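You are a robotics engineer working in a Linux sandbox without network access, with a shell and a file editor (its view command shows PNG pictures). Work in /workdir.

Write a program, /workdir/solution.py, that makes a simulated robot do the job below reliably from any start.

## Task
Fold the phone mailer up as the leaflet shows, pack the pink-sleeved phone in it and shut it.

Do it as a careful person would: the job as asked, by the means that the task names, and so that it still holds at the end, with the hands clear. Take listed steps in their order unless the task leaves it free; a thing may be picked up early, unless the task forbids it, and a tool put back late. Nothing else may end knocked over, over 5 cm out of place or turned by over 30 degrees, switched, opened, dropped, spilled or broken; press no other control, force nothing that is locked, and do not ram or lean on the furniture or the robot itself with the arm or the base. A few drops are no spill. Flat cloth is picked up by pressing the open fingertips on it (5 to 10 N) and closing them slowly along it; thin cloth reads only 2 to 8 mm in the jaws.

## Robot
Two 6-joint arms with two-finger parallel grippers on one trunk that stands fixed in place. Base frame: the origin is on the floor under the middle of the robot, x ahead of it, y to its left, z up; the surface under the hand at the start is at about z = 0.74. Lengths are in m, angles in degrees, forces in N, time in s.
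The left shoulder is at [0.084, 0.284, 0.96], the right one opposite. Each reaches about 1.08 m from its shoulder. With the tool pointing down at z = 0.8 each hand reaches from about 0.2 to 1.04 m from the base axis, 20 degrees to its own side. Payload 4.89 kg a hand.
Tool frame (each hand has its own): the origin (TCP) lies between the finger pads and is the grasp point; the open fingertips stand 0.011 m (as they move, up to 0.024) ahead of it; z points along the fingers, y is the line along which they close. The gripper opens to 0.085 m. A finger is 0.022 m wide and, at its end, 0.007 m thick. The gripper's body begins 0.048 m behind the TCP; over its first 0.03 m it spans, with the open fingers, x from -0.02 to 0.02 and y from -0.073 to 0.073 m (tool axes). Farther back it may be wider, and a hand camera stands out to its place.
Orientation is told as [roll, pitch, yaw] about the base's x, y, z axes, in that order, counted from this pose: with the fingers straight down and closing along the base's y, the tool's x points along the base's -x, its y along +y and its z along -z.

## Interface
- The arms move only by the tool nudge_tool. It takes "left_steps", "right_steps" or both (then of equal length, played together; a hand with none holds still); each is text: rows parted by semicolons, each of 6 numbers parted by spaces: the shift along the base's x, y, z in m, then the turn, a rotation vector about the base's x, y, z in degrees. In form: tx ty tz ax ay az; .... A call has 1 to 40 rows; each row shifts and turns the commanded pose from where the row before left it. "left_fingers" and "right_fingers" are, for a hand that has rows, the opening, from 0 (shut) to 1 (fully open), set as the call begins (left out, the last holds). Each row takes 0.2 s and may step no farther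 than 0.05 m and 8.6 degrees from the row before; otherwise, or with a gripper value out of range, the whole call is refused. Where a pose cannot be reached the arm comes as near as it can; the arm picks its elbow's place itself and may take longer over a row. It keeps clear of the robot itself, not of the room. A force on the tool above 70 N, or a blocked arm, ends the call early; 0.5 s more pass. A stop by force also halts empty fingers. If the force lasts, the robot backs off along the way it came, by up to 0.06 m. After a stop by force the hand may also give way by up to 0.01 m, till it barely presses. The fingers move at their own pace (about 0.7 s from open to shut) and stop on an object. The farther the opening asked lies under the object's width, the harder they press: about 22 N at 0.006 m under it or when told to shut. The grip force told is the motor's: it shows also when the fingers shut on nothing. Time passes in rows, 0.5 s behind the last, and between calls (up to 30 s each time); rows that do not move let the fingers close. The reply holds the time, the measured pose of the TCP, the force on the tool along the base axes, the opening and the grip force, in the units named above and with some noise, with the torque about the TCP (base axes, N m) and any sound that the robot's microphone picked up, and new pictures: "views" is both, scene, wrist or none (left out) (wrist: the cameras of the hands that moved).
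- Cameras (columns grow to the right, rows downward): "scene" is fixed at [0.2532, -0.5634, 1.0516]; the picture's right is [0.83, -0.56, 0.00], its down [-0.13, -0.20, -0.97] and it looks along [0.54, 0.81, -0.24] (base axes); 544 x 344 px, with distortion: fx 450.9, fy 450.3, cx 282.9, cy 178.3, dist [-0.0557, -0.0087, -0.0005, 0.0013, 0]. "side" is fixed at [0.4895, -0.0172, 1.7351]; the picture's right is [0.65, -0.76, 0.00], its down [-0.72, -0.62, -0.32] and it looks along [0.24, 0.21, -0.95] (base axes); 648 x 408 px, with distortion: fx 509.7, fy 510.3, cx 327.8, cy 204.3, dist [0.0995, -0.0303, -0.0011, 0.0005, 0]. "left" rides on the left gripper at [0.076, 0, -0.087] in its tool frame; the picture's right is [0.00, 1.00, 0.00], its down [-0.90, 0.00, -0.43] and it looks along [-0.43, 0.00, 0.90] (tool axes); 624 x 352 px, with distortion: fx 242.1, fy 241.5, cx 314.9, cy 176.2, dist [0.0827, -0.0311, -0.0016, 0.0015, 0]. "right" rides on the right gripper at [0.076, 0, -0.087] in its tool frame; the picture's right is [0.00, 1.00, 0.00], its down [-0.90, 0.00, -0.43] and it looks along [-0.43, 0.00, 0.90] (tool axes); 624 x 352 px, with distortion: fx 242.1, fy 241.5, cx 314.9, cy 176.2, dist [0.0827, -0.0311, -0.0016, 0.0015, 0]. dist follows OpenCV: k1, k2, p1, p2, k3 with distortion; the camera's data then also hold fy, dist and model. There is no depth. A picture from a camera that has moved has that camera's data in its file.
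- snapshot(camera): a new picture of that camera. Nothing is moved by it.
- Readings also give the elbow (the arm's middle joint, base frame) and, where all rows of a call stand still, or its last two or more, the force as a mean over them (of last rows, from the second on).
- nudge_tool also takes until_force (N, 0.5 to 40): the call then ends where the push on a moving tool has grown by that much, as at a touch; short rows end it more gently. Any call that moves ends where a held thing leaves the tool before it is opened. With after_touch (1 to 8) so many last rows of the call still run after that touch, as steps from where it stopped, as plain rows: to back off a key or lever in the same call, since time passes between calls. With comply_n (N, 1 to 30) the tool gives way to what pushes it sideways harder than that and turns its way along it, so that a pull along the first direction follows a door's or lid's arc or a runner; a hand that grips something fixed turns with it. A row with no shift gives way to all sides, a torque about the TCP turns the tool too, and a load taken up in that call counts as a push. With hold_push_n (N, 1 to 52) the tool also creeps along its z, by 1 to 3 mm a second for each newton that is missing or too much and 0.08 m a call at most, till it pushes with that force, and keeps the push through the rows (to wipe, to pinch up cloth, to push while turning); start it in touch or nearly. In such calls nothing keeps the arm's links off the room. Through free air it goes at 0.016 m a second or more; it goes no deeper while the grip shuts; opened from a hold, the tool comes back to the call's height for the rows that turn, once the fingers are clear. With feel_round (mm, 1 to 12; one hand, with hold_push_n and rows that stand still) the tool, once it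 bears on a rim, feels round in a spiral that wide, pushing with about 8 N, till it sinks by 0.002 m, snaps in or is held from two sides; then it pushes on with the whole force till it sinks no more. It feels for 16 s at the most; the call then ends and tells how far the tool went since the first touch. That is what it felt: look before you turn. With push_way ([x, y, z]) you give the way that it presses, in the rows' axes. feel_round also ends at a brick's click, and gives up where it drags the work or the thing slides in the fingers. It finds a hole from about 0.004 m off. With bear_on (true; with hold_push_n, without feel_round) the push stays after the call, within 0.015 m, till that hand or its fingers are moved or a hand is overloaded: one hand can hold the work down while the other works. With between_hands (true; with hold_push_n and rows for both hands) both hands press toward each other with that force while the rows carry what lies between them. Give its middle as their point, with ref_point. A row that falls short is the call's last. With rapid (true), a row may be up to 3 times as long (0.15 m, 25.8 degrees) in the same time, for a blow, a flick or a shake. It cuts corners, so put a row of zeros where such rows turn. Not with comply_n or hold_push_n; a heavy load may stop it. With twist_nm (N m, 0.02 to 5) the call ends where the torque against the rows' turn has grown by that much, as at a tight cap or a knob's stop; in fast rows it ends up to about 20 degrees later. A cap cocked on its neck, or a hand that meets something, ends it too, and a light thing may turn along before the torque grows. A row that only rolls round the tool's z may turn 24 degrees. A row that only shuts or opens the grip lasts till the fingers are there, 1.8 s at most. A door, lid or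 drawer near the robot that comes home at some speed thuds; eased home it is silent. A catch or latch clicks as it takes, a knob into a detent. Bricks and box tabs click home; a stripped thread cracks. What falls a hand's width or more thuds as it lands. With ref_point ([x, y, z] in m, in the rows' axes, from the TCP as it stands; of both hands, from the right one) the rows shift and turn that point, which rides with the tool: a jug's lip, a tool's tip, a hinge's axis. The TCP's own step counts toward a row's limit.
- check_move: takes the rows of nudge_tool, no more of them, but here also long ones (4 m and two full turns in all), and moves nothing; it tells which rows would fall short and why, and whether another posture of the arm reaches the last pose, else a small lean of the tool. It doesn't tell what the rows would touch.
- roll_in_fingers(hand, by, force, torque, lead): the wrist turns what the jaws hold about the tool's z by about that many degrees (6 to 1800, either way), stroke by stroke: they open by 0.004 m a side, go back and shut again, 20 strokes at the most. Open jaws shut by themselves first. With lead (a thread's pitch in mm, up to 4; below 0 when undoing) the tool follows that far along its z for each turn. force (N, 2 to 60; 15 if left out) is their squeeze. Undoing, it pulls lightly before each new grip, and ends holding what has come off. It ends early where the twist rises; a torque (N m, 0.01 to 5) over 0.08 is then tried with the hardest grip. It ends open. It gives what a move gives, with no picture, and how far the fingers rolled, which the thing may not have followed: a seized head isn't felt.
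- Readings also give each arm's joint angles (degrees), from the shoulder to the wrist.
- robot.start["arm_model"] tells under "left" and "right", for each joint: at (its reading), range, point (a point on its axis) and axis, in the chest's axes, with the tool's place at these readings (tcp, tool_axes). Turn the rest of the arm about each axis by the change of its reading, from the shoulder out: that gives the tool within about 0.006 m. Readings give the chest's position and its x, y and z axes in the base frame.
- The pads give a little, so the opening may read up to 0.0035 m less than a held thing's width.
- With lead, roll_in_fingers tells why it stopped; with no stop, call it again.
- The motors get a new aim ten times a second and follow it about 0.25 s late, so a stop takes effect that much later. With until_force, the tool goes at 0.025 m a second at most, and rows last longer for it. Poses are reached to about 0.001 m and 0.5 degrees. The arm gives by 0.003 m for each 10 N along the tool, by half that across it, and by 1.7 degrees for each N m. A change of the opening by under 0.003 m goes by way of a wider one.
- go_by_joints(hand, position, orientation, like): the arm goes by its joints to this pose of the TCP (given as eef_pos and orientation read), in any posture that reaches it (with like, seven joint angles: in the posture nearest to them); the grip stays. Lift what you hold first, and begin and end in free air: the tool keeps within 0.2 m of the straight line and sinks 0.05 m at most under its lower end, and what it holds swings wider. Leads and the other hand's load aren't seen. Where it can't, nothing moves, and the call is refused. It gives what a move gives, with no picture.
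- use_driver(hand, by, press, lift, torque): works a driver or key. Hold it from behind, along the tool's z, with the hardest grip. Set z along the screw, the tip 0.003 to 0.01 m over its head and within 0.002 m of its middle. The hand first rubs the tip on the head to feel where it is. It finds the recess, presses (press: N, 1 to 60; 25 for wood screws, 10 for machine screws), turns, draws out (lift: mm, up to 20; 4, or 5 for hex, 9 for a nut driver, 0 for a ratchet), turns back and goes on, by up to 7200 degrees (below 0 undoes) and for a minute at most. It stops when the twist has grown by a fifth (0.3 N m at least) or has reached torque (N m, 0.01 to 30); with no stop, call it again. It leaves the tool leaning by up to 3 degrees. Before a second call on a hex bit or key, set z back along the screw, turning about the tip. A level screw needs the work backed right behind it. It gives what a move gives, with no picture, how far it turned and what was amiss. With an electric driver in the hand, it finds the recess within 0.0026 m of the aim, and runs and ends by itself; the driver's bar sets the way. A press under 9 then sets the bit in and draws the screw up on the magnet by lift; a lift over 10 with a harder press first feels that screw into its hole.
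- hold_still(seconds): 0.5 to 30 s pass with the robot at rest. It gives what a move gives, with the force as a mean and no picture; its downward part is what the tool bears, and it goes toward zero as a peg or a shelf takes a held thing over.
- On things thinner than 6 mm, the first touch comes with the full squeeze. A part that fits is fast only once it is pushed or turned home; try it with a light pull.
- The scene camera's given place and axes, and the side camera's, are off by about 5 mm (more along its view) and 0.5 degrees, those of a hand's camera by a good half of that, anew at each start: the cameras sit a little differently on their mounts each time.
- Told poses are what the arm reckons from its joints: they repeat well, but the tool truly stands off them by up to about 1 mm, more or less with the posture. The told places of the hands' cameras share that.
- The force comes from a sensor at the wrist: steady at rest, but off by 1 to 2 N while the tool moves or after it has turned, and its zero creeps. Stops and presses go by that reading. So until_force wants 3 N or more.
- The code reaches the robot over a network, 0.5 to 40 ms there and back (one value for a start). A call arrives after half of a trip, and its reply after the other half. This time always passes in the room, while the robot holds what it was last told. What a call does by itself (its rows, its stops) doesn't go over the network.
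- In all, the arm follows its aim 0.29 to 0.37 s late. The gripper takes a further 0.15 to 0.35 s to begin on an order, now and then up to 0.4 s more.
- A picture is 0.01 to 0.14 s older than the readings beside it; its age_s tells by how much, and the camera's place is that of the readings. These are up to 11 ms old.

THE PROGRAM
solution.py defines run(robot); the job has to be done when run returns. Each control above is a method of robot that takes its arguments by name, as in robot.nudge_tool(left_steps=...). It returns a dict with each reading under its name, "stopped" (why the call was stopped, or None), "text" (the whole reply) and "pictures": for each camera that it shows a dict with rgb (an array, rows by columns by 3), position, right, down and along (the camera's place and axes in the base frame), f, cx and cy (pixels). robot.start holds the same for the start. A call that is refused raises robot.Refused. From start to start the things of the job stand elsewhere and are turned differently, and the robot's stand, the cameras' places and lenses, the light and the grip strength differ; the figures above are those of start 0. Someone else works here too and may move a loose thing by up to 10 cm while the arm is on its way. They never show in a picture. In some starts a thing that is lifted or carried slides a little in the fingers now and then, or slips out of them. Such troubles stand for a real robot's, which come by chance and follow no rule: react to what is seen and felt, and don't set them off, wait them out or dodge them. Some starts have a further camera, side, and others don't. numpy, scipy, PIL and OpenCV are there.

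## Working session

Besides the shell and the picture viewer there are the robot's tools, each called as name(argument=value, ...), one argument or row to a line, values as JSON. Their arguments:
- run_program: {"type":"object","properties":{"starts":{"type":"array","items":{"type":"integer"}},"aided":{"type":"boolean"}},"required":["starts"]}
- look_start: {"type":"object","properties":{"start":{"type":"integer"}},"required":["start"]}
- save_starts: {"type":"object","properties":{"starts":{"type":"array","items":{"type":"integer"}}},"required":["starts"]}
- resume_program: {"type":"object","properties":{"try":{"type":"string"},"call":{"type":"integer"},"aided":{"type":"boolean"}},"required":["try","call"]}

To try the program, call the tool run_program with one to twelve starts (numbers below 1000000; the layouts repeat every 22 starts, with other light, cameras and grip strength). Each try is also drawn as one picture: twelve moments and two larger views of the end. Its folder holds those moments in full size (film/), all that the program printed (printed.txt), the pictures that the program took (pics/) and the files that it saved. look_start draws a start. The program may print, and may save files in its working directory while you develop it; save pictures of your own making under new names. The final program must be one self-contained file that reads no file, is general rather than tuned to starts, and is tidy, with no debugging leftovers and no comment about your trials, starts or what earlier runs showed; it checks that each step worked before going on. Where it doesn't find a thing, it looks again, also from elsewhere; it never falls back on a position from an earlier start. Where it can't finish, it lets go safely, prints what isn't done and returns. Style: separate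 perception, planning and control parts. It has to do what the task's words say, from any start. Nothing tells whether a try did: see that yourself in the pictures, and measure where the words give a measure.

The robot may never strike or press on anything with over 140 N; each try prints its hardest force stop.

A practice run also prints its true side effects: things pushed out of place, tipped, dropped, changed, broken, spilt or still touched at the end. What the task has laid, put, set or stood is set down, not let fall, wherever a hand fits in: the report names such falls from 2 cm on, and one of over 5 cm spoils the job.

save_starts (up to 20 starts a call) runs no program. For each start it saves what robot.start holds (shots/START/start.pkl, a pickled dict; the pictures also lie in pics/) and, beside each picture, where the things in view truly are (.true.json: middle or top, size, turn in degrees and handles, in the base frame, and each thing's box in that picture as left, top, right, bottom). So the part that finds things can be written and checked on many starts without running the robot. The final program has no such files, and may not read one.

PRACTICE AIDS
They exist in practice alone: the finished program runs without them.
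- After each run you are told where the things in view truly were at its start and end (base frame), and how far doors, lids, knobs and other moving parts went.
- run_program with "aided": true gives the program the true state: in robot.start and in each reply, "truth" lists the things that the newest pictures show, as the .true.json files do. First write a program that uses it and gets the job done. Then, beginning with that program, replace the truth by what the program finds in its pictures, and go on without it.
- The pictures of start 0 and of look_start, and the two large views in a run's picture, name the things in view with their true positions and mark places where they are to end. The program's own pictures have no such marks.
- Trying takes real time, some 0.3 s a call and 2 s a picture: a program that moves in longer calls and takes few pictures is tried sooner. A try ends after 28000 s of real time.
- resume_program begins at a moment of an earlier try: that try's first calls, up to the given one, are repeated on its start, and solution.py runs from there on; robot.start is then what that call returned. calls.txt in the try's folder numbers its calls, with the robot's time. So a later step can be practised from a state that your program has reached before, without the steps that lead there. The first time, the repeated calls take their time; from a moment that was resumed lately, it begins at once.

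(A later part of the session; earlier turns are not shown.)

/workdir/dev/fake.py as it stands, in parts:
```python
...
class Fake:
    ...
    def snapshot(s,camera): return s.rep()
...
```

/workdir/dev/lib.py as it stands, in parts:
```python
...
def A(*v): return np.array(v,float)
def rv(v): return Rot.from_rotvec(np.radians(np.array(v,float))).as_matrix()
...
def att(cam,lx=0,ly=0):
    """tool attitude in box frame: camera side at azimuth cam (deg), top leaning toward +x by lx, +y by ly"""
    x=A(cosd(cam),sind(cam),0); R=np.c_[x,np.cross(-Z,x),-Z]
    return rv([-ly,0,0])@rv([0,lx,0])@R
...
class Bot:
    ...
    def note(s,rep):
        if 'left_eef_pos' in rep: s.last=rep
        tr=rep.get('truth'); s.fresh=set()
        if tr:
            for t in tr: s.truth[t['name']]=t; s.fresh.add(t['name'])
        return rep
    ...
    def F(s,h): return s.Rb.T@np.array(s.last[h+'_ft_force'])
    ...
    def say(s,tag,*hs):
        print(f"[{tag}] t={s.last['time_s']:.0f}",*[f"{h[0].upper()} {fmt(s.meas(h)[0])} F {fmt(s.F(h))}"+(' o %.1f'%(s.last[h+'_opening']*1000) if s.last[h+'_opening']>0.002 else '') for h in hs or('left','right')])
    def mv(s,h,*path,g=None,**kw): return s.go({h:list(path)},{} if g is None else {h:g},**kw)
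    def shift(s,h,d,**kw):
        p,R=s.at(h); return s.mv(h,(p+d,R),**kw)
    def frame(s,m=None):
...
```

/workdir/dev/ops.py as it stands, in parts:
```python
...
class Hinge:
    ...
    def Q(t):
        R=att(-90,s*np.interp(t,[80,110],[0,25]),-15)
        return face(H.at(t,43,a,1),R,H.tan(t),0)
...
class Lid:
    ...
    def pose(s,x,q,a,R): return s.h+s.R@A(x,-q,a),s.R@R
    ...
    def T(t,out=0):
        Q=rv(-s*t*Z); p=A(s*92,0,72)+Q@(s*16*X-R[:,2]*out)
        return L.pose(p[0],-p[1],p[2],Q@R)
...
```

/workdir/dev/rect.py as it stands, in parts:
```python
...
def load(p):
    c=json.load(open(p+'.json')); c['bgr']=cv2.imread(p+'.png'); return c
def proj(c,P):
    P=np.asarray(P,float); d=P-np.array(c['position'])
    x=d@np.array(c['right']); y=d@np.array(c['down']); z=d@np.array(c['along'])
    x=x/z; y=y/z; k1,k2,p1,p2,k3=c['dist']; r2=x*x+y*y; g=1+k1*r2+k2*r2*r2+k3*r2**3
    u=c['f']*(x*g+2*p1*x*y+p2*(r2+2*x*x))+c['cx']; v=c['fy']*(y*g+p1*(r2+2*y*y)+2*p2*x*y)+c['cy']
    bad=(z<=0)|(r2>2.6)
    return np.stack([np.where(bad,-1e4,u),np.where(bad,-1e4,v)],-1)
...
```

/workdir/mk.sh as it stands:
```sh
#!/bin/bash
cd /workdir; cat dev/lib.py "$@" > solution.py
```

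View /workdir/tmp/v.png

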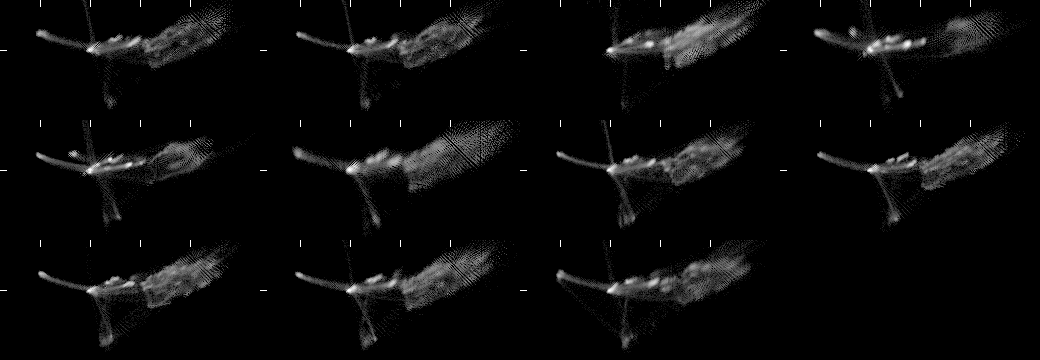

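View /workdir/tmp/avg.png

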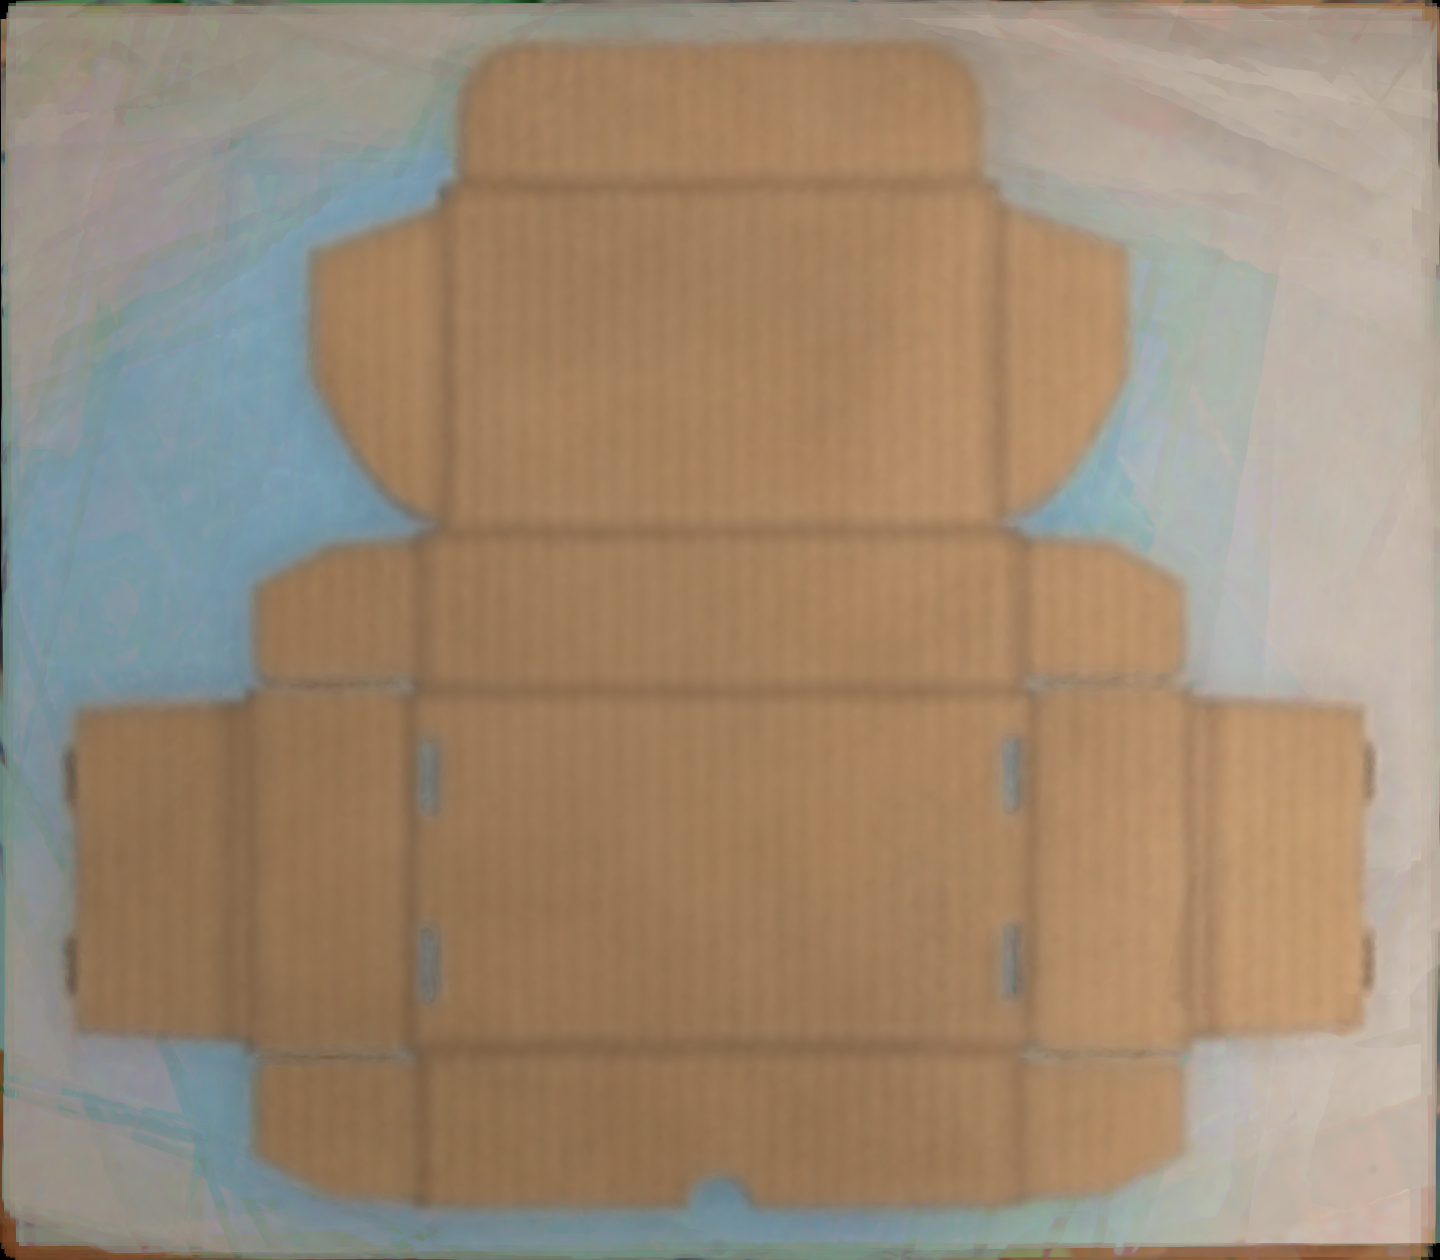

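```bash
cd /workdir && cat > dev/e6.py <<'E'
def test(b,w,px,d,a,N,g,v,cam=0):
    b.note(b.r.snapshot(camera='side')); b.frame(); Rb,ob=b.Rb,b.ob
    R=att(cam); p=A(px,0,0)
    b.mv(w,(p+Z*60,R),(p+Z*7,R),g=g); f0=b.F(w); z=3-N*.36
    b.mv(w,(p+Z*z,R),v=3); f1=b.F(w)-f0
    b.mv(w,*[(A(*d,0)*t+rv(Z*a*t)@p+Z*z,rv(Z*a*t)@R) for t in np.linspace(0,1,7)[1:]],v=v,w=v*.4); f2=b.F(w)-f0; o=b.last[w+'_opening']
    b.shift(w,Z*12,v=6); b.shift(w,Z*150)
    b.note(b.r.snapshot(camera='side')); b.note(b.r.snapshot(camera=w)); b.frame(); Q=Rb.T@b.Rb
    print(f'px {px} N {N} g {g} v {v} cam {cam}: want',d,a,'got',(Rb.T@(b.ob-ob)*1000)[:2],'%.1f'%np.degrees(np.arctan2(Q[1,0],Q[0,0])),'F',f1,f2,'o %.1f'%(o*1000))
def main(b):
    w='right'
    test(b,w,0,(0,-30),0,15,85,8,-90)
    test(b,w,0,(30,0),0,15,60,8,-90)
    test(b,w,0,(-30,0),0,15,0,8,-90)
    test(b,w,130,(0,0),25,12,85,8)
    test(b,w,130,(0,0),-25,18,85,8)
    test(b,w,130,(30,0),0,12,85,8)
    test(b,w,130,(-30,20),15,12,85,15)
    test(b,w,188,(0,0),-20,12,85,8)
    test(b,w,130,(0,0),20,12,70,8)
E
./mk.sh dev/ops.py dev/e6.py
```

```text
(no output)
```

run_program(
  starts=[9],
  aided=true,
)

```text
start 9: the program ran to its end; ended at 76 s after 74 calls; force stops 0; side effects: none; picture: runs/037_start9/film.png
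truly, at the start (base frame, m): phone mailer middle [0.719, 0.025, 0.741], turned -92.0 degrees; pink-sleeved phone middle [0.719, 0.349, 0.75], turned 103.0 degrees; phone mailer inside top [0.723, 0.025, 0.743], turned -92.0 degrees; phone mailer right front ear middle [0.63, -0.097, 0.741], turned to -0.0 degrees (shut 90.0, open 0.0); phone mailer front wall middle [0.634, 0.029, 0.741], turned to 0.0 degrees (shut 90.0, open 0.0); phone mailer right outer wall middle [0.714, -0.105, 0.741], turned to -0.0 degrees (shut 90.0, open 0.0); phone mailer right wall top middle [0.712, -0.134, 0.741], turned to 0.0 degrees (shut 90.0, open 0.0); phone mailer right inner wall middle [0.711, -0.164, 0.741], turned to 0.0 degrees (shut 90.0, open 0.0); phone mailer right back ear middle [0.798, -0.104, 0.741], turned to 0.0 degrees (shut 90.0, open 0.0); phone mailer left front ear middle [0.64, 0.155, 0.741], turned to -0.0 degrees (shut 90.0, open 0.0); phone mailer left inner wall middle [0.727, 0.214, 0.741], turned to 0.0 degrees (shut 90.0, open 0.0); phone mailer back wall middle [0.805, 0.022, 0.741], turned to -0.0 degrees (shut 90.0, open 0.0); phone mailer left wall top middle [0.726, 0.185, 0.741], turned to 0.0 degrees (shut 90.0, open 0.0); phone mailer left outer wall middle [0.725, 0.155, 0.741], turned to -0.0 degrees (shut 90.0, open 0.0); phone mailer right lid wing middle [0.885, -0.093, 0.741], turned to 0.0 degrees (shut 90.0, open 0.0); phone mailer left back ear middle [0.809, 0.147, 0.741], turned to 0.0 degrees (shut 90.0, open 0.0)
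truly, at the end (base frame, m): phone mailer middle [0.726, 0.022, 0.742], turned -83.0 degrees; pink-sleeved phone middle [0.719, 0.349, 0.75], turned 103.0 degrees; phone mailer inside top [0.73, 0.023, 0.743], turned -83.0 degrees; phone mailer right outer wall middle [0.742, -0.107, 0.742], turned to -0.0 degrees (shut 90.0, open 0.0); phone mailer right wall top middle [0.746, -0.137, 0.742], turned to 0.8 degrees (shut 90.0, open 0.0); phone mailer right inner wall middle [0.749, -0.166, 0.742], turned to 0.1 degrees (shut 90.0, open 0.0); phone mailer right back ear middle [0.825, -0.093, 0.742], turned to 0.3 degrees (shut 90.0, open 0.0); phone mailer right front ear middle [0.658, -0.113, 0.742], turned to 0.1 degrees (shut 90.0, open 0.0); phone mailer back wall middle [0.811, 0.033, 0.742], turned to 0.0 degrees (shut 90.0, open 0.0); phone mailer front wall middle [0.642, 0.012, 0.742], turned to 0.2 degrees (shut 90.0, open 0.0); phone mailer right lid wing middle [0.91, -0.067, 0.742], turned to 0.0 degrees (shut 90.0, open 0.0); phone mailer lid middle [0.894, 0.043, 0.742], turned to -0.0 degrees (shut 90.0, open 0.0); phone mailer left outer wall middle [0.71, 0.151, 0.742], turned to 0.0 degrees (shut 90.0, open 0.0); phone mailer left back ear middle [0.794, 0.157, 0.742], turned to 0.0 degrees (shut 90.0, open 0.0); phone mailer left front ear middle [0.627, 0.137, 0.742], turned to 0.0 degrees (shut 90.0, open 0.0); phone mailer tuck flap middle [0.974, 0.053, 0.742], turned to -0.0 degrees (shut 90.0, open 0.0)
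truly, parts that move: phone mailer right front ear turns from 90 (shut) to 0 (open) degrees: -0 at the start, -0 to 0.1 on the way, 0.1 at the end; phone mailer front wall turns from 90 (shut) to 0 (open) degrees: 0 at the start, 0 to 0.2 on the way, 0.2 at the end; phone mailer right outer wall turns from 90 (shut) to 0 (open) degrees: -0 at the start, -0 to 0.2 on the way, -0 at the end; phone mailer right wall top turns from 90 (shut) to 0 (open) degrees: 0 at the start, -0.2 to 0.8 on the way, 0.8 at the end; phone mailer right inner wall turns from 90 (shut) to 0 (open) degrees: 0 at the start, 0 to 0.2 on the way, 0.1 at the end; phone mailer right back ear turns from 90 (shut) to 0 (open) degrees: 0 at the start, 0 to 0.3 on the way, 0.3 at the end; phone mailer left front ear turns from 90 (shut) to 0 (open) degrees: -0 at the start, -0 to -0 on the way, 0 at the end; phone mailer left inner wall turns from 90 (shut) to 0 (open) degrees: 0 at the start, 0 to 0 on the way, 0 at the end
px 0 N 15 g 85 v 8 cam -90: want (0, -30) 0 got [ -1.  -24.2] -0.2 F [ 1.9 -3.9 12. ] [0.8 2.7 7.5] o 86.0
   !! ['stopped in row 2 (right hand): the held thing left the tool; the commanded pose is now the measured one']
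px 0 N 15 g 60 v 8 cam -90: want (30, 0) 0 got [14.5  0.7] 0.7 F [ 1.2 -3.9 11.3] [-4.8 -1.5  9.6] o 61.9
px 0 N 15 g 0 v 8 cam -90: want (-30, 0) 0 got [-14.6   2.8] -0.5 F [ 1.8 -3.4 11.9] [ 4.3 -0.9 12. ] o 0.0
px 130 N 12 g 85 v 8 cam 0: want (0, 0) 25 got [-0.4  9.2] 17.5 F [ 1.4 -3.3  9.9] [ 0.2 -4.   8.7] o 86.0
px 130 N 18 g 85 v 8 cam 0: want (0, 0) -25 got [-1.  -8.3] -17.2 F [ 1.1 -3.9 14. ] [ 1.7  5.1 10.5] o 86.5
px 130 N 12 g 85 v 8 cam 0: want (30, 0) 0 got [26.   0.3] 0.7 F [ 1.4 -3.   9.7] [-4.6  0.2  9.2] o 86.0
px 130 N 12 g 85 v 15 cam 0: want (-30, 20) 15 got [-22.5  17.7] 10.4 F [ 1.6 -2.7 11.2] [ 3.3 -3.3 11.4] o 86.0
px 188 N 12 g 85 v 8 cam 0: want (0, 0) -20 got [-1.2 -1.4] -14.0 F [ 0.4 -3.3 10.3] [0.1 3.5 7.5] o 85.7
   !! ['stopped in row 2 (right hand): the held thing left the tool; the commanded pose is now the measured one']
px 130 N 12 g 70 v 8 cam 0: want (0, 0) 20 got [ 0.  11.1] 11.7 F [ 1.8 -1.1  9.6] [ 1.9 -4.1 10.7] o 72.0
```

```bash
mkdir -p /workdir/src && cd /workdir
cat > src/a_geometry.py <<'E'
"""Fold the phone mailer, pack the pink-sleeved phone in it and shut it.

Lengths are in mm, angles in degrees and forces in N.  A pose is a pair of the
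point between the fingertips' ends and the tool's axes.  The box frame has its
origin on the table under the middle of the mailer's base, x along the base and
y toward the lid; a side is +1 or -1, by the sign of x.
"""
import re
from collections import namedtuple

import cv2
import numpy as np
from scipy.optimize import least_squares
from scipy.spatial.transform import Rotation

# ============================================================================
# Geometry
# ============================================================================

X, Y, Z = np.eye(3)
HANDS = ('left', 'right')
TABLE_HEIGHT = 740.0        # until a fingertip has felt it
CARD = 3.0                  # thickness
RIM = 56.0                  # height of a rolled side wall
PHONE_WIDTH, PHONE_LENGTH, PHONE_HEIGHT = 56.0, 134.0, 21.0

# The right half of the flat blank, anticlockwise from the front wall's notch.
HALF_OUTLINE = [(10, -112), (100, -112), (130, -108), (154, -94), (154, -62),
                (156, -56), (214, -53), (214, 53), (156, 56), (154, 62),
                (154, 94), (130, 108), (100, 110), (92, 114), (111, 124),
                (125, 143), (135, 167), (135, 206), (92, 221), (87, 228),
                (87, 255), (82, 267), (70, 274)]
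OUTLINE = np.array(HALF_OUTLINE + [(-x, y) for x, y in HALF_OUTLINE[::-1]], float)


class Trouble(Exception):
    """A step could not be done."""


def vec(*values):
    return np.array(values, float)


def unit(v):
    return np.asarray(v, float) / np.linalg.norm(v)


def sind(angle):
    return np.sin(np.radians(angle))


def cosd(angle):
    return np.cos(np.radians(angle))


def heading(angle):
    return vec(cosd(angle), sind(angle), 0)


def azimuth(v):
    return np.degrees(np.arctan2(v[1], v[0]))


def wrap(angle):
    return (angle + 180) % 360 - 180


def rotation(rotvec):
    return Rotation.from_rotvec(np.radians(rotvec)).as_matrix()


def rotvec_of(matrix):
    return np.degrees(Rotation.from_matrix(matrix).as_rotvec())


def aligning(a, b):
    """The smallest rotation that takes the unit vector a to b."""
    axis = np.cross(a, b)
    size = np.linalg.norm(axis)
    return rotation(axis / max(size, 1e-9) * np.degrees(np.arctan2(size, a @ b)))


def steps(first, last, step):
    return np.linspace(first, last, int(np.ceil(abs(last - first) / step)) + 1)


def grid(*axes):
    """All combinations of the axes' values, one in each row."""
    return np.stack(np.meshgrid(*axes, indexing='ij'), -1).reshape(-1, len(axes))


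def spin(points, yaws):
    """The points (n, 3) turned about z by each of the yaws: (len(yaws), n, 3)."""
    c, s = cosd(yaws)[:, None], sind(yaws)[:, None]
    x, y, z = np.asarray(points, float).T
    return np.stack([c * x - s * y, s * x + c * y, z + 0 * c], -1)


def other(hand):
    return 'left' if hand == 'right' else 'right'


class Frame:
    """An upright frame, given in the robot's base frame."""

    def __init__(self, origin, yaw):
        self.origin = np.array(origin, float)
        self.yaw = float(yaw)
        self.axes = rotation(Z * self.yaw)

    def to_base(self, points):
        return np.asarray(points, float) @ self.axes.T + self.origin

    def from_base(self, points):
        return (np.asarray(points, float) - self.origin) @ self.axes

    def pose_to_base(self, pose):
        return self.to_base(pose[0]), self.axes @ pose[1]

    def pose_from_base(self, pose):
        return self.from_base(pose[0]), self.axes.T @ pose[1]

    def toward(self, goal, share, turn=None):
        """The frame that lies this share of the way to the goal."""
        turn = wrap(goal.yaw - self.yaw) if turn is None else turn
        return Frame(self.origin + share * (goal.origin - self.origin), self.yaw + share * turn)

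    def gap(self, goal):
        """The distance and the angle to the goal."""
        return np.linalg.norm((goal.origin - self.origin)[:2]), abs(wrap(goal.yaw - self.yaw))


BASE = Frame((0, 0, 0), 0)


E
cat > src/b_see.py <<'E'
# ============================================================================
# Perception
# ============================================================================

# Hues are (log red/blue, log green^2/(red*blue)), counted from the table's grey.
CARD_HUE = vec(0.40, 0.055)
MAP_CELL = 5.0
MAP_X, MAP_Y = np.arange(-100, 1400, MAP_CELL), np.arange(-1200, 1200, MAP_CELL)

# Points along edges of the mailer: place, outward direction, and the heights of
# the edge's foot and top.
Edges = namedtuple('Edges', 'points outward foot top')


def edges_along(lines):
    """Edges from lines (start, end, foot, top) that have the mailer on their left."""
    rows = []
    for start, end, foot, top in lines:
        start, end = vec(*start, 0), vec(*end, 0)
        length = np.linalg.norm(end - start)
        if length >= 15:
            way = unit(end - start)
            rows += [(start + way * d, np.cross(way, Z), foot, top) for d in steps(5, length - 5, 5)]
    return Edges(*map(np.array, zip(*rows)))


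def blank_edges():
    ends = np.roll(OUTLINE, -1, 0)
    return edges_along((a, b, 0, CARD) for a, b in zip(OUTLINE[:-1], ends))


def tray_edges(rolled):
    """The edges that are fixed to the base once the walls stand and these sides are rolled."""
    lines = [((-98, -60.5), (98, -60.5), 1, 53)]
    for side in (1, -1):
        if side in rolled:
            lines.append(((104.5 * side, -56 * side), (104.5 * side, 56 * side), 1, RIM))
        else:
            corners = side * np.array([(158, -56), (214, -53), (214, 53), (158, 56)])
            lines += [(a, b, 0, CARD) for a, b in zip(corners, corners[1:])]
    return edges_along(lines)


def table_grey(hues):
    """The least warm of the common, nearly neutral hues."""
    counts, warm, green = np.histogram2d(*hues.T, (60, 40), ((-0.25, 0.35), (-0.2, 0.2)))
    counts = cv2.GaussianBlur(counts, (0, 0), 1.5)
    peaks = (counts == cv2.dilate(counts, np.ones((9, 9)))) & (counts >= 0.15 * counts.max())
    i, j = np.argwhere(peaks)[0]
    return vec(warm[i], green[j]) + 0.005


class View:
    """A picture with its camera, and what the colours of its pixels say."""

    def __init__(self, name, picture, mount=np.zeros(6), grey=None):
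        self.name, self.picture, self.mount = name, picture, mount
        rgb = cv2.GaussianBlur(np.asarray(picture['rgb'], np.float32), (0, 0), 0.8) + 1
        red, green, blue = np.moveaxis(np.log(rgb), 2, 0)
        hues = np.dstack([red - blue, 2 * green - red - blue])
        self.lit = rgb.max(2) > 0.3 * np.percentile(rgb.max(2), 80)
        self.grey = table_grey(hues[self.lit]) if grey is None else grey
        warm, green = np.moveaxis(hues - self.grey, 2, 0)
        self.off_card = np.hypot(warm - CARD_HUE[0], green - CARD_HUE[1])
        self.card = self.lit & (self.off_card < 0.13)
        self.bare = self.lit & (warm < 0.14) & (np.abs(green + 0.3 * np.minimum(warm, 0)) < 0.09)
        self.pink = self.lit & (green < -0.28) & (warm > 0.05) & (warm < 0.6)

    def camera(self, mount=None):
        """Position and axes, corrected by the mount's shift and turn."""
        mount = self.mount if mount is None else mount
        axes = np.array([self.picture[name] for name in ('right', 'down', 'along')])
        return 1000 * np.array(self.picture['position']) + mount[:3] @ axes, rotation(mount[3:]) @ axes

    def rays(self, points):
        position, axes = self.camera()
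        return (points - position) @ axes.T

    def sample(self, image, points):
        """The image's values where the points are seen; NaN outside of the picture."""
        lens, rays = self.picture, self.rays(np.asarray(points, float))
        depth = np.where(rays[..., 2] > 1, rays[..., 2], np.nan)
        x, y = rays[..., 0] / depth, rays[..., 1] / depth
        k1, k2, p1, p2, k3 = lens.get('dist', np.zeros(5))
        r2 = x * x + y * y
        scale = np.where(r2 < 2.4, 1 + r2 * (k1 + r2 * (k2 + r2 * k3)), np.nan)
        u = lens['f'] * (x * scale + 2 * p1 * x * y + p2 * (r2 + 2 * x * x)) + lens['cx']
        v = lens.get('fy', lens['f']) * (y * scale + p1 * (r2 + 2 * y * y) + 2 * p2 * x * y) + lens['cy']
        u, v = (np.nan_to_num(w, nan=-9).reshape(-1, w.shape[-1]).astype(np.float32) for w in (u, v))
        values = cv2.remap(np.asarray(image, np.float32), u, v, cv2.INTER_LINEAR, borderValue=np.nan)
        return values.reshape(depth.shape)

    def share(self, mask, points):
        """Which share of the points that can be seen lies in the mask."""
        values = self.sample(np.where(self.lit, mask, np.nan), points)
        seen = np.isfinite(values)
        return values[seen].mean() if seen.mean() > 0.3 else np.nan

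    def silhouette(self, edges, frame):
        """The edges' points at the height at which they bound the mailer in this view."""
        eye = frame.from_base(self.camera()[0])
        facing = ((eye - edges.points) * edges.outward).sum(1) > 0
        return edges.points + np.where(facing, edges.foot, edges.top)[:, None] * Z


def map_points(height):
    return grid(MAP_X, MAP_Y, [height]).reshape(len(MAP_X), len(MAP_Y), 3)


def map_of(views, kind, height):
    """A plan of the table's plane: the share of the views in which each cell is of this kind."""
    layers = np.array([view.sample(np.where(view.lit, getattr(view, kind), np.nan), map_points(height))
                       for view in views])
    return (np.nansum(layers, 0) / np.maximum(np.isfinite(layers).sum(0), 1)).astype(np.float32)


def map_lookup(plan, points):
    i = np.rint((points[..., 0] - MAP_X[0]) / MAP_CELL).astype(int)
    j = np.rint((points[..., 1] - MAP_Y[0]) / MAP_CELL).astype(int)
    return plan[np.clip(i, 0, plan.shape[0] - 1), np.clip(j, 0, plan.shape[1] - 1)]


def find_blank(views, height):
    """The rough frame of the flat blank anywhere on the table, or None."""
    evidence = map_of(views, 'card', height) - map_of(views, 'bare', height)
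    half, best = 64, (0.0, None)
    for yaw in range(0, 360, 4):
        corners = spin(np.c_[OUTLINE, 0 * OUTLINE[:, 0]], vec(yaw))[0, :, 1::-1] / MAP_CELL + half
        inside = cv2.fillPoly(np.zeros((2 * half + 1,) * 2, np.float32), [np.rint(corners).astype(np.int32)], 1)
        around = cv2.dilate(inside, np.ones((13, 13))) - inside
        scores = cv2.filter2D(evidence, -1, (inside / inside.sum() - around / around.sum()) / 2,
                              borderType=cv2.BORDER_CONSTANT)
        i, j = np.unravel_index(scores.argmax(), scores.shape)
        if scores[i, j] > best[0]:
            best = scores[i, j], Frame((MAP_X[i], MAP_Y[j], height), yaw)
    return best[1] if best[0] > 0.45 else None


def search_edges(view, edges, frame, distance, angle):
    """The frame near the given one that best puts card inside of the edges and none outside."""
    points, outward = view.silhouette(edges, frame)[::2], edges.outward[::2]
    shifts = np.arange(-distance, distance + 1, 4.0)
    shifts = grid(shifts, shifts, [0])
    card = np.where(view.lit, view.card, np.nan)
    best = -np.inf, frame
    for yaw in frame.yaw + np.arange(-angle, angle + 1, 2.0):
        inner, outer = (view.sample(card, spin(points + way * outward, vec(yaw)) + (frame.origin + shifts)[:, None])
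                        for way in (-5, 5))
        scores = np.nansum(inner - outer, 1)
        if scores.max() > best[0]:
            best = scores.max(), Frame(frame.origin + shifts[scores.argmax()], yaw)
    return best[1]


def trace_edges(view, edges, frame, width):
    """Which edge points show within this width of their place, their heights and their rays."""
    points = view.silhouette(edges, frame)
    offsets = np.arange(-width - 4, width + 4.1, 0.5)
    profiles = view.sample(np.where(view.lit, view.off_card, np.nan),
                           frame.to_base(points[:, None] + offsets[:, None] * edges.outward[:, None]))
    means = np.lib.stride_tricks.sliding_window_view(profiles, 8, 1).mean(-1)
    inner, outer = means[:, :-9], means[:, 9:]
    rise = np.nan_to_num(np.where(inner < 0.25 * outer + 0.08, outer - inner, 0))
    peak = rise.argmax(1)
    found = np.flatnonzero((rise.max(1) > 0.13) & (peak > 0) & (peak < rise.shape[1] - 1))
    seen = points[found] + offsets[8 + peak[found], None] * edges.outward[found]
    return found, points[found, 2], view.rays(frame.to_base(seen))


def fit_edges(views, edges, frame, calibrate=False):
    """Fit the frame, and with calibrate the cameras' mounts, to the edges in the views.

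    Returns the frame and the number of edge points that agree with it.
    """
    names = sorted({view.name for view in views}) if calibrate else []
    spread = np.tile([3, 3, 3, 0.3, 0.3, 0.3], len(names))

    def mount_of(view, values):
        return values[3:].reshape(-1, 6)[names.index(view.name)] if calibrate else view.mount

    def misses(values):
        trial, parts = Frame((*values[:2], frame.origin[2]), values[2]), []
        for view, (found, heights, rays) in zip(views, traces):
            position, axes = view.camera(mount_of(view, values))
            ways = rays @ axes
            hits = position + ways * ((trial.origin[2] + heights - position[2]) / ways[:, 2])[:, None]
            parts.append(((trial.from_base(hits) - edges.points[found]) * edges.outward[found]).sum(1))
        return np.concatenate(parts)

    def residuals(values):
        miss = misses(values)
        return np.r_[np.sign(miss) * np.sqrt(np.log1p(miss ** 2)), 2 * values[3:] / spread,
                     0.05 * (values[:3] - first[:3])]

    values = first = np.r_[frame.origin[:2], frame.yaw, 0 * spread]
    for width in (9, 5, 3):
        for view in views:
            view.mount = mount_of(view, values)
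        traces = [trace_edges(view, edges, frame, width) for view in views]
        values = least_squares(residuals, values, x_scale='jac', max_nfev=30).x
        frame = Frame((*values[:2], frame.origin[2]), values[2])
    for view in views:
        view.mount = mount_of(view, values)
    return frame, int((np.abs(misses(values)) < 1.5).sum())


def find_table_edge(views, blank):
    """The frame on the table's edge between robot and blank, x into the table; or None."""
    height = blank.origin[2]
    top = np.minimum(map_of(views, 'bare', height) + map_of(views, 'card', height), 1)
    beyond = map_of(views, 'lit', height) - top
    line = grid([0], np.arange(-450, 451, 10.0), [0])
    depths = np.arange(60, 420, 2.0)
    best = 0.0, None
    for yaw in azimuth(blank.origin) + np.arange(-75, 75, 0.5):
        inward = heading(yaw)
        points = spin(line, vec(yaw)) + (blank.origin - depths[:, None] * inward)[:, None]
        scores = sum(map_lookup(top, points + way * inward) * map_lookup(beyond, points - way * inward)
                     for way in (3, 7, 15)).mean(1) / 3
        if scores.max() > best[0]:
            best = scores.max(), Frame(blank.origin - depths[scores.argmax()] * inward, yaw)
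    return best[1] if best[0] > 0.2 else None


def find_phone(view, height, near=None):
    """The phone's frame, x along it, where it lies on a surface of this height; or None."""
    level = height + PHONE_HEIGHT - 2
    if near is None:
        pink = cv2.blur(map_of([view], 'pink', level), (21, 21))
        near = map_points(level)[np.unravel_index(pink.argmax(), pink.shape)]
    cells = np.arange(-130, 131, 2.0)
    points = grid(near[0] + cells, near[1] + cells, [level])
    pink = np.nan_to_num(view.sample(view.pink, points.reshape(len(cells), -1, 3))) > 0.5
    pink = cv2.morphologyEx(pink.astype(np.uint8), cv2.MORPH_OPEN, np.ones((3, 3), np.uint8))
    if pink.sum() < 350:
        return None
    corners = cv2.boxPoints(cv2.minAreaRect(points[pink.ravel() > 0, :2].astype(np.float32)))
    across, along = sorted([corners[1] - corners[0], corners[2] - corners[1]], key=np.linalg.norm)
    whole = abs(np.linalg.norm(across) - PHONE_WIDTH) < 14 and abs(np.linalg.norm(along) - PHONE_LENGTH) < 22
    return Sighting(Frame((*corners.mean(0), height), azimuth(along)), whole)


Sighting = namedtuple('Sighting', 'frame whole')


E
cat > dev/tsee.py <<'E'
import pickle,json,time,sys
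exec(open('src/a_geometry.py').read()+open('src/b_see.py').read())
np.set_printoptions(precision=1,suppress=True,linewidth=200)
for s in range(22):
    st=pickle.load(open(f'shots/{s}/start.pkl','rb')); t0=time.time()
    T={t['name']:t for c in('scene','side','left','right') for t in json.load(open(f'shots/{s}/pics/000_{c}.true.json'))['things']}
    m=T['phone mailer']; p=T['pink-sleeved phone']; M=Frame(vec(*m['centre'])*1000,m['yaw']); P=Frame(vec(*p['centre'])*1000,p['yaw']+90)
    V=[View(n,st['pictures'][n]) for n in('left','right','scene')]
    b=find_blank(V,740); e=find_table_edge(V,b)
    er=lambda f,G,w=360:'%5.1f %5.1f %5.1f'%(*G.from_base(f.origin)[:2],(f.yaw-G.yaw+w/2)%w-w/2)
    line=f'{s:2d} '+er(b,M)+' edge %5.1f %.0f'%(e.yaw,e.origin@heading(e.yaw))
    for v in V[:2]:
        f,n=fit_edges([v],blank_edges(),search_edges(v,blank_edges(),b,12,4)); line+=f' |{v.name[0]} '+er(f,M)+' n%3d'%n
    for v in V:
        q=find_phone(v,740); line+=' |p '+(er(q.frame,P,180)+' '+str(q.whole)[0] if q else '-')
    print(line,'%.1fs'%(time.time()-t0))
E
python3 dev/tsee.py
```

```text
 0  -6.9   3.7   0.0 edge  -0.3 566 |l   0.1   0.3   0.0 n 98 |r   1.6   0.3   0.3 n106 |p -43.3  -7.1   8.4 F |p - |p   5.5 -23.2   2.0 F 2.6s
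 1   0.1   1.4   1.0 edge  -0.1 612 |l  -1.3   2.8  -0.2 n 78 |r   3.5  -2.1  -0.3 n132 |p  -3.0  -3.1  -0.3 T |p   7.7   2.2   0.4 T |p  -5.6  11.9  -1.1 F 2.5s
 2  -9.1  -1.2  -2.0 edge  -0.4 611 |l   5.6  -5.5  -1.4 n 44 |r  -3.0  -0.5  -0.0 n123 |p   2.2   2.1  -0.6 T |p 253.5 945.8  74.0 F |p   5.9   7.1   0.6 F 2.5s
 3   2.2   9.7   1.0 edge  -0.7 566 |l   0.7   0.5  -0.3 n 71 |r  -0.7  -3.1  -0.6 n 80 |p  -3.8   0.0  -0.2 T |p 339.7 207.9 -25.0 F |p  -1.7  20.5  -1.3 F 2.5s
 4  -5.0   8.1   2.0 edge  44.9 569 |l   6.5   3.4   0.8 n 75 |r   0.0   1.3   0.1 n135 |p  -3.8   2.5  -1.1 T |p 821.1 -511.0 -29.0 F |p  -1.4 -10.9   1.3 F 2.4s
 5  -7.5   5.8  -1.0 edge   0.0 615 |l  -0.3   1.6   0.7 n131 |r  -2.4   0.9   0.4 n167 |p   4.1   5.9  -1.5 T |p   0.2   8.9   0.0 F |p   1.2   5.3   0.6 F 2.5s
 6   3.2   0.0   1.0 edge -45.1 567 |l   2.7   3.4   0.4 n 28 |r  -0.7  -4.7  -0.4 n164 |p  -1.8   5.1   0.3 F |p -16.3  21.4  14.0 F |p -24.2  -0.7   0.8 F 2.4sTraceback (most recent call last):
  File "/workdir/dev/tsee.py", line 9, in <module>
    b=find_blank(V,740); e=find_table_edge(V,b)
                           ~~~~~~~~~~~~~~~^^^^^
  File "<string>", line 344, in find_table_edge
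AttributeError: 'NoneType' object has no attribute 'origin'
```

```bash
cd /workdir && cat > tmp/t.py <<'E'
import pickle,json,time,sys
exec(open('src/a_geometry.py').read()+open('src/b_see.py').read())
rows=[]
for s in (7,2,4):
    st=pickle.load(open(f'shots/{s}/start.pkl','rb')); row=[]
    for n in('left','right','scene'):
        v=View(n,st['pictures'][n]); print(s,n,v.grey)
        im=v.picture['rgb'][...,::-1].copy()//2; im[v.card]=(0,200,255); im[v.bare]=(120,120,120); im[v.pink]=(255,0,255); im[~v.lit]=0
        row.append(cv2.resize(im,(420,240),interpolation=cv2.INTER_AREA))
    rows.append(np.hstack(row))
cv2.imwrite('tmp/v.png',np.vstack(rows))
E
python3 tmp/t.py
```

```text
7 left [0.075 0.075]
7 right [0.105 0.005]
7 scene [-0.155  0.195]
2 left [0.055 0.035]
2 right [0.025 0.005]
2 scene [0.035 0.005]
4 left [0.185 0.035]
4 right [0.105 0.015]
4 scene [0.115 0.005]
```

View /workdir/tmp/v.png

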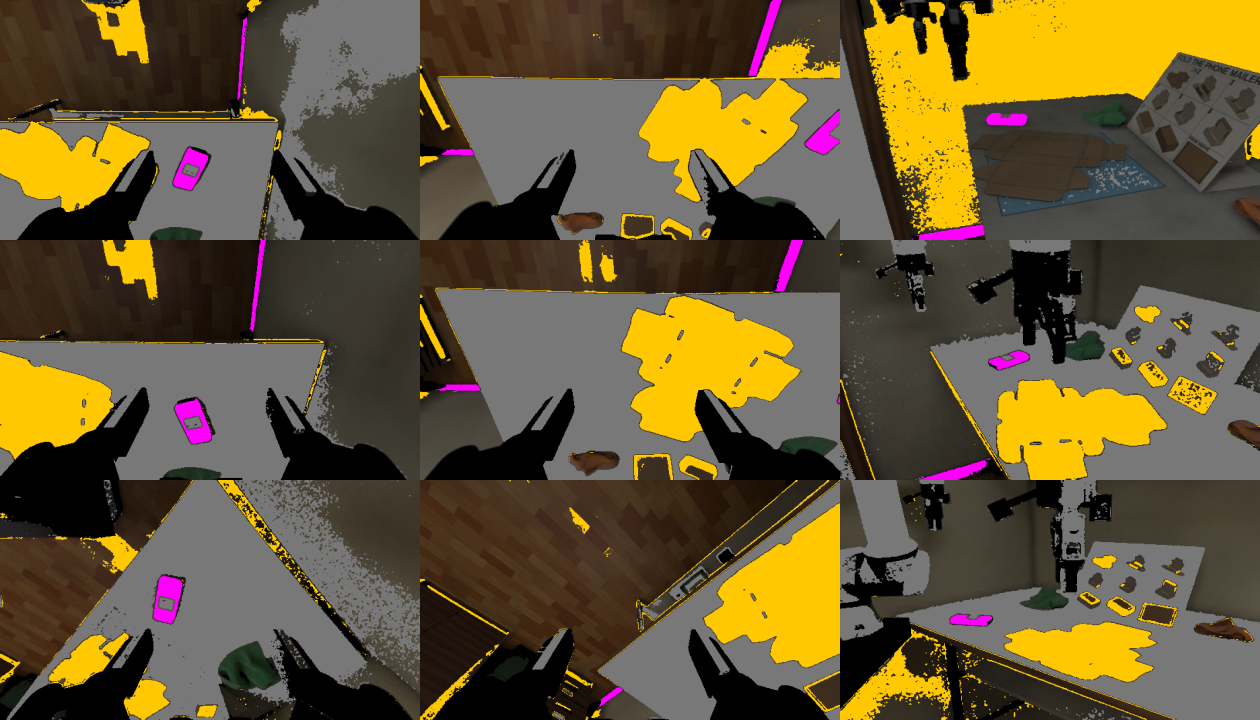

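```bash
cd /workdir && python3 - <<'E'
s=open('src/b_see.py').read()
s=s.replace("(60, 40), ((-0.25, 0.35), (-0.2, 0.2)))","(45, 24), ((-0.15, 0.3), (-0.1, 0.14)))")
s=s.replace("""        self.lit = rgb.max(2) > 0.3 * np.percentile(rgb.max(2), 80)
""","""        light = rgb.max(2) / np.percentile(rgb.max(2), 80)
        self.lit = light > 0.3
""")
s=s.replace("self.pink = self.lit & (green < -0.28) & (warm > 0.05) & (warm < 0.6)","self.pink = (light > 0.6) & (green < -0.28) & (warm > 0.05) & (warm < 0.6)")
open('src/b_see.py','w').write(s)
E
python3 dev/tsee.py
```

```text
 0  -6.9   3.7   0.0 edge  -0.3 566 |l   0.1   0.3   0.0 n 98 |r   1.6   0.3   0.3 n106 |p  -2.9  -0.6  -0.6 T |p - |p   4.1 -23.3   2.0 F 2.5s
 1   0.1   1.4   1.0 edge  -0.1 612 |l  -1.3   2.8  -0.2 n 78 |r   3.5  -2.1  -0.3 n132 |p  -3.3  -1.0  -0.6 T |p   5.5   2.2   0.4 T |p  -9.8   9.4  -1.1 F 2.4s
 2  -9.1  -1.2  -2.0 edge  -0.4 611 |l   5.6  -5.5  -1.4 n 44 |r  -3.0  -0.5  -0.0 n123 |p   0.7   4.1  -0.6 T |p - |p   5.8   7.1   0.6 F 2.3s
 3   2.2   9.7   1.0 edge  -0.7 566 |l   0.7   0.5  -0.3 n 71 |r  -0.7  -3.1  -0.6 n 80 |p  -4.7   0.5  -0.6 T |p - |p  -5.6  20.5  -1.3 F 2.4s
 4  -5.0   8.1   2.0 edge  44.9 569 |l   6.5   3.4   0.8 n 75 |r   0.0   1.3   0.1 n135 |p  -1.3   1.3   0.5 T |p - |p  -2.9 -11.2  -0.3 F 2.4s
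 5  -7.5   5.8  -1.0 edge   0.0 615 |l  -0.3   1.6   0.7 n131 |r  -2.4   0.9   0.4 n167 |p   1.3   6.0  -1.5 T |p  -0.9   8.2   0.3 F |p   1.2   5.3   0.6 F 2.4s
 6   3.2   0.0   1.0 edge -45.1 567 |l   2.7   3.4   0.4 n 28 |r  -0.7  -4.7  -0.4 n164 |p  -2.9   1.6  -0.2 T |p -15.1  22.5  14.0 F |p -17.1  -0.5   1.0 T 2.4s
 7  -6.1  -3.4   1.0 edge   0.2 568 |l  -2.1   1.6  -0.1 n109 |r  -4.6   0.9  -0.2 n147 |p  -4.0   1.8   0.0 T |p -20.9  17.3   0.8 F |p   0.5   1.7   0.0 F 2.4s
 8   3.5   2.2   0.0 edge -44.1 567 |l   0.8  -4.2   0.1 n 85 |r   4.5  -3.2   0.2 n167 |p -16.5 -17.4 -16.7 T |p  -7.4  -9.9   1.9 T |p  -6.2 -13.1   1.8 T 2.4s
 9  -5.4  10.8   0.0 edge   0.4 568 |l   9.2   3.1  -0.2 n 73 |r  -0.0   5.1  -0.3 n202 |p  -5.0   3.4  -0.3 T |p  -4.3   6.5   0.8 F |p -24.6   3.9   1.0 F 2.3s
10  -6.3   5.8  -1.0 edge   0.2 574 |l  -3.2   4.6   0.4 n118 |r   2.9  -2.1   0.0 n173 |p  -3.5   2.0   0.4 T |p  -4.2 -14.0   0.4 F |p   5.4 -13.0  -3.3 F 1.9s
11   1.8   1.3  -1.0 edge -45.0 609 |l   0.1  -2.8  -0.6 n 52 |r   4.8  -2.5  -0.5 n126 |p   2.7   5.2  -0.7 T |p -12.6  15.4  -0.9 F |p   1.9  13.6  -2.9 F 1.5s
12  -0.3  -2.2   1.0 edge  -0.3 562 |l  -2.3   2.3  -0.7 n159 |r   0.7  -3.8  -0.1 n201 |p  -3.3  -2.0  -0.2 F |p  23.7 -11.8  -0.2 F |p  -8.9  -2.8  -0.8 F 2.4s
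13  -2.2  -0.5   0.0 edge   0.5 562 |l  -5.9  -1.8   0.3 n 41 |r   1.3  -0.6   0.3 n174 |p -22.3 -41.7  -0.0 F |p  42.7  -1.7 -80.8 F |p   0.4 -13.2   1.3 T 2.4s
14  -2.9   2.1   0.0 edge   0.1 562 |l  -2.9  -1.3   0.3 n114 |r  -2.9  -2.8   0.2 n191 |p  -3.5  -6.6   0.1 T |p  -4.7  -5.7   0.6 T |p  16.0   9.4   1.9 T 2.3s
15  -4.0   9.1   1.0 edge  -0.6 568 |l  -4.0   3.3   1.3 n 85 |r  -3.3   4.7   0.5 n128 |p  -9.0   0.8   0.2 T |p   9.8   5.0  -0.3 F |p  -3.5  -7.7  -0.2 F 1.6s
16  -2.7  -1.3   0.0 edge  -0.7 613 |l  -1.2  -1.2  -0.3 n 62 |r   0.6  -5.4  -0.1 n159 |p  -7.5   5.0  -0.3 T |p -42.9   5.3   0.3 F |p -41.8  -2.3   4.5 F 1.8s
17  -7.8   7.5   0.0 edge   0.2 559 |l   4.9   1.3   0.5 n111 |r  -3.2  -4.4   0.3 n197 |p  -1.1   4.0   0.3 T |p   3.4   7.5   1.3 F |p -22.5 -15.2   1.5 F 1.7s
18   2.6   3.2   1.0 edge  -0.6 563 |l  -1.3  -1.4   0.2 n192 |r  -3.8   0.3  -0.5 n174 |p  -4.3  -2.0  -2.0 T |p  -5.9   0.2  -0.8 T |p   5.1  22.8  -0.7 F 1.7s
19  -1.3  -0.5   1.0 edge   0.2 565 |l  -2.8   1.6  -0.1 n 86 |r   5.9  -0.1   0.2 n 98 |p   1.0  -0.0  -1.0 T |p - |p  13.4  20.8  -1.0 F 1.7s
20  -2.8   1.0  -1.0 edge   0.3 566 |l  -6.6   3.3   0.4 n 96 |r  -2.3   1.1   0.3 n149 |p  -3.5  -8.6  -0.2 T |p  -7.9  34.5  16.6 F |p   3.5  10.0  -0.5 F 1.6s
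21  -3.3  -1.4  -2.0 edge -44.8 563 |l   2.0   1.0  -0.5 n102 |r   4.9   0.6  -0.4 n220 |p  -0.4 -13.3   0.2 F |p - |p  -5.6 -17.7   0.3 F 1.5s
```

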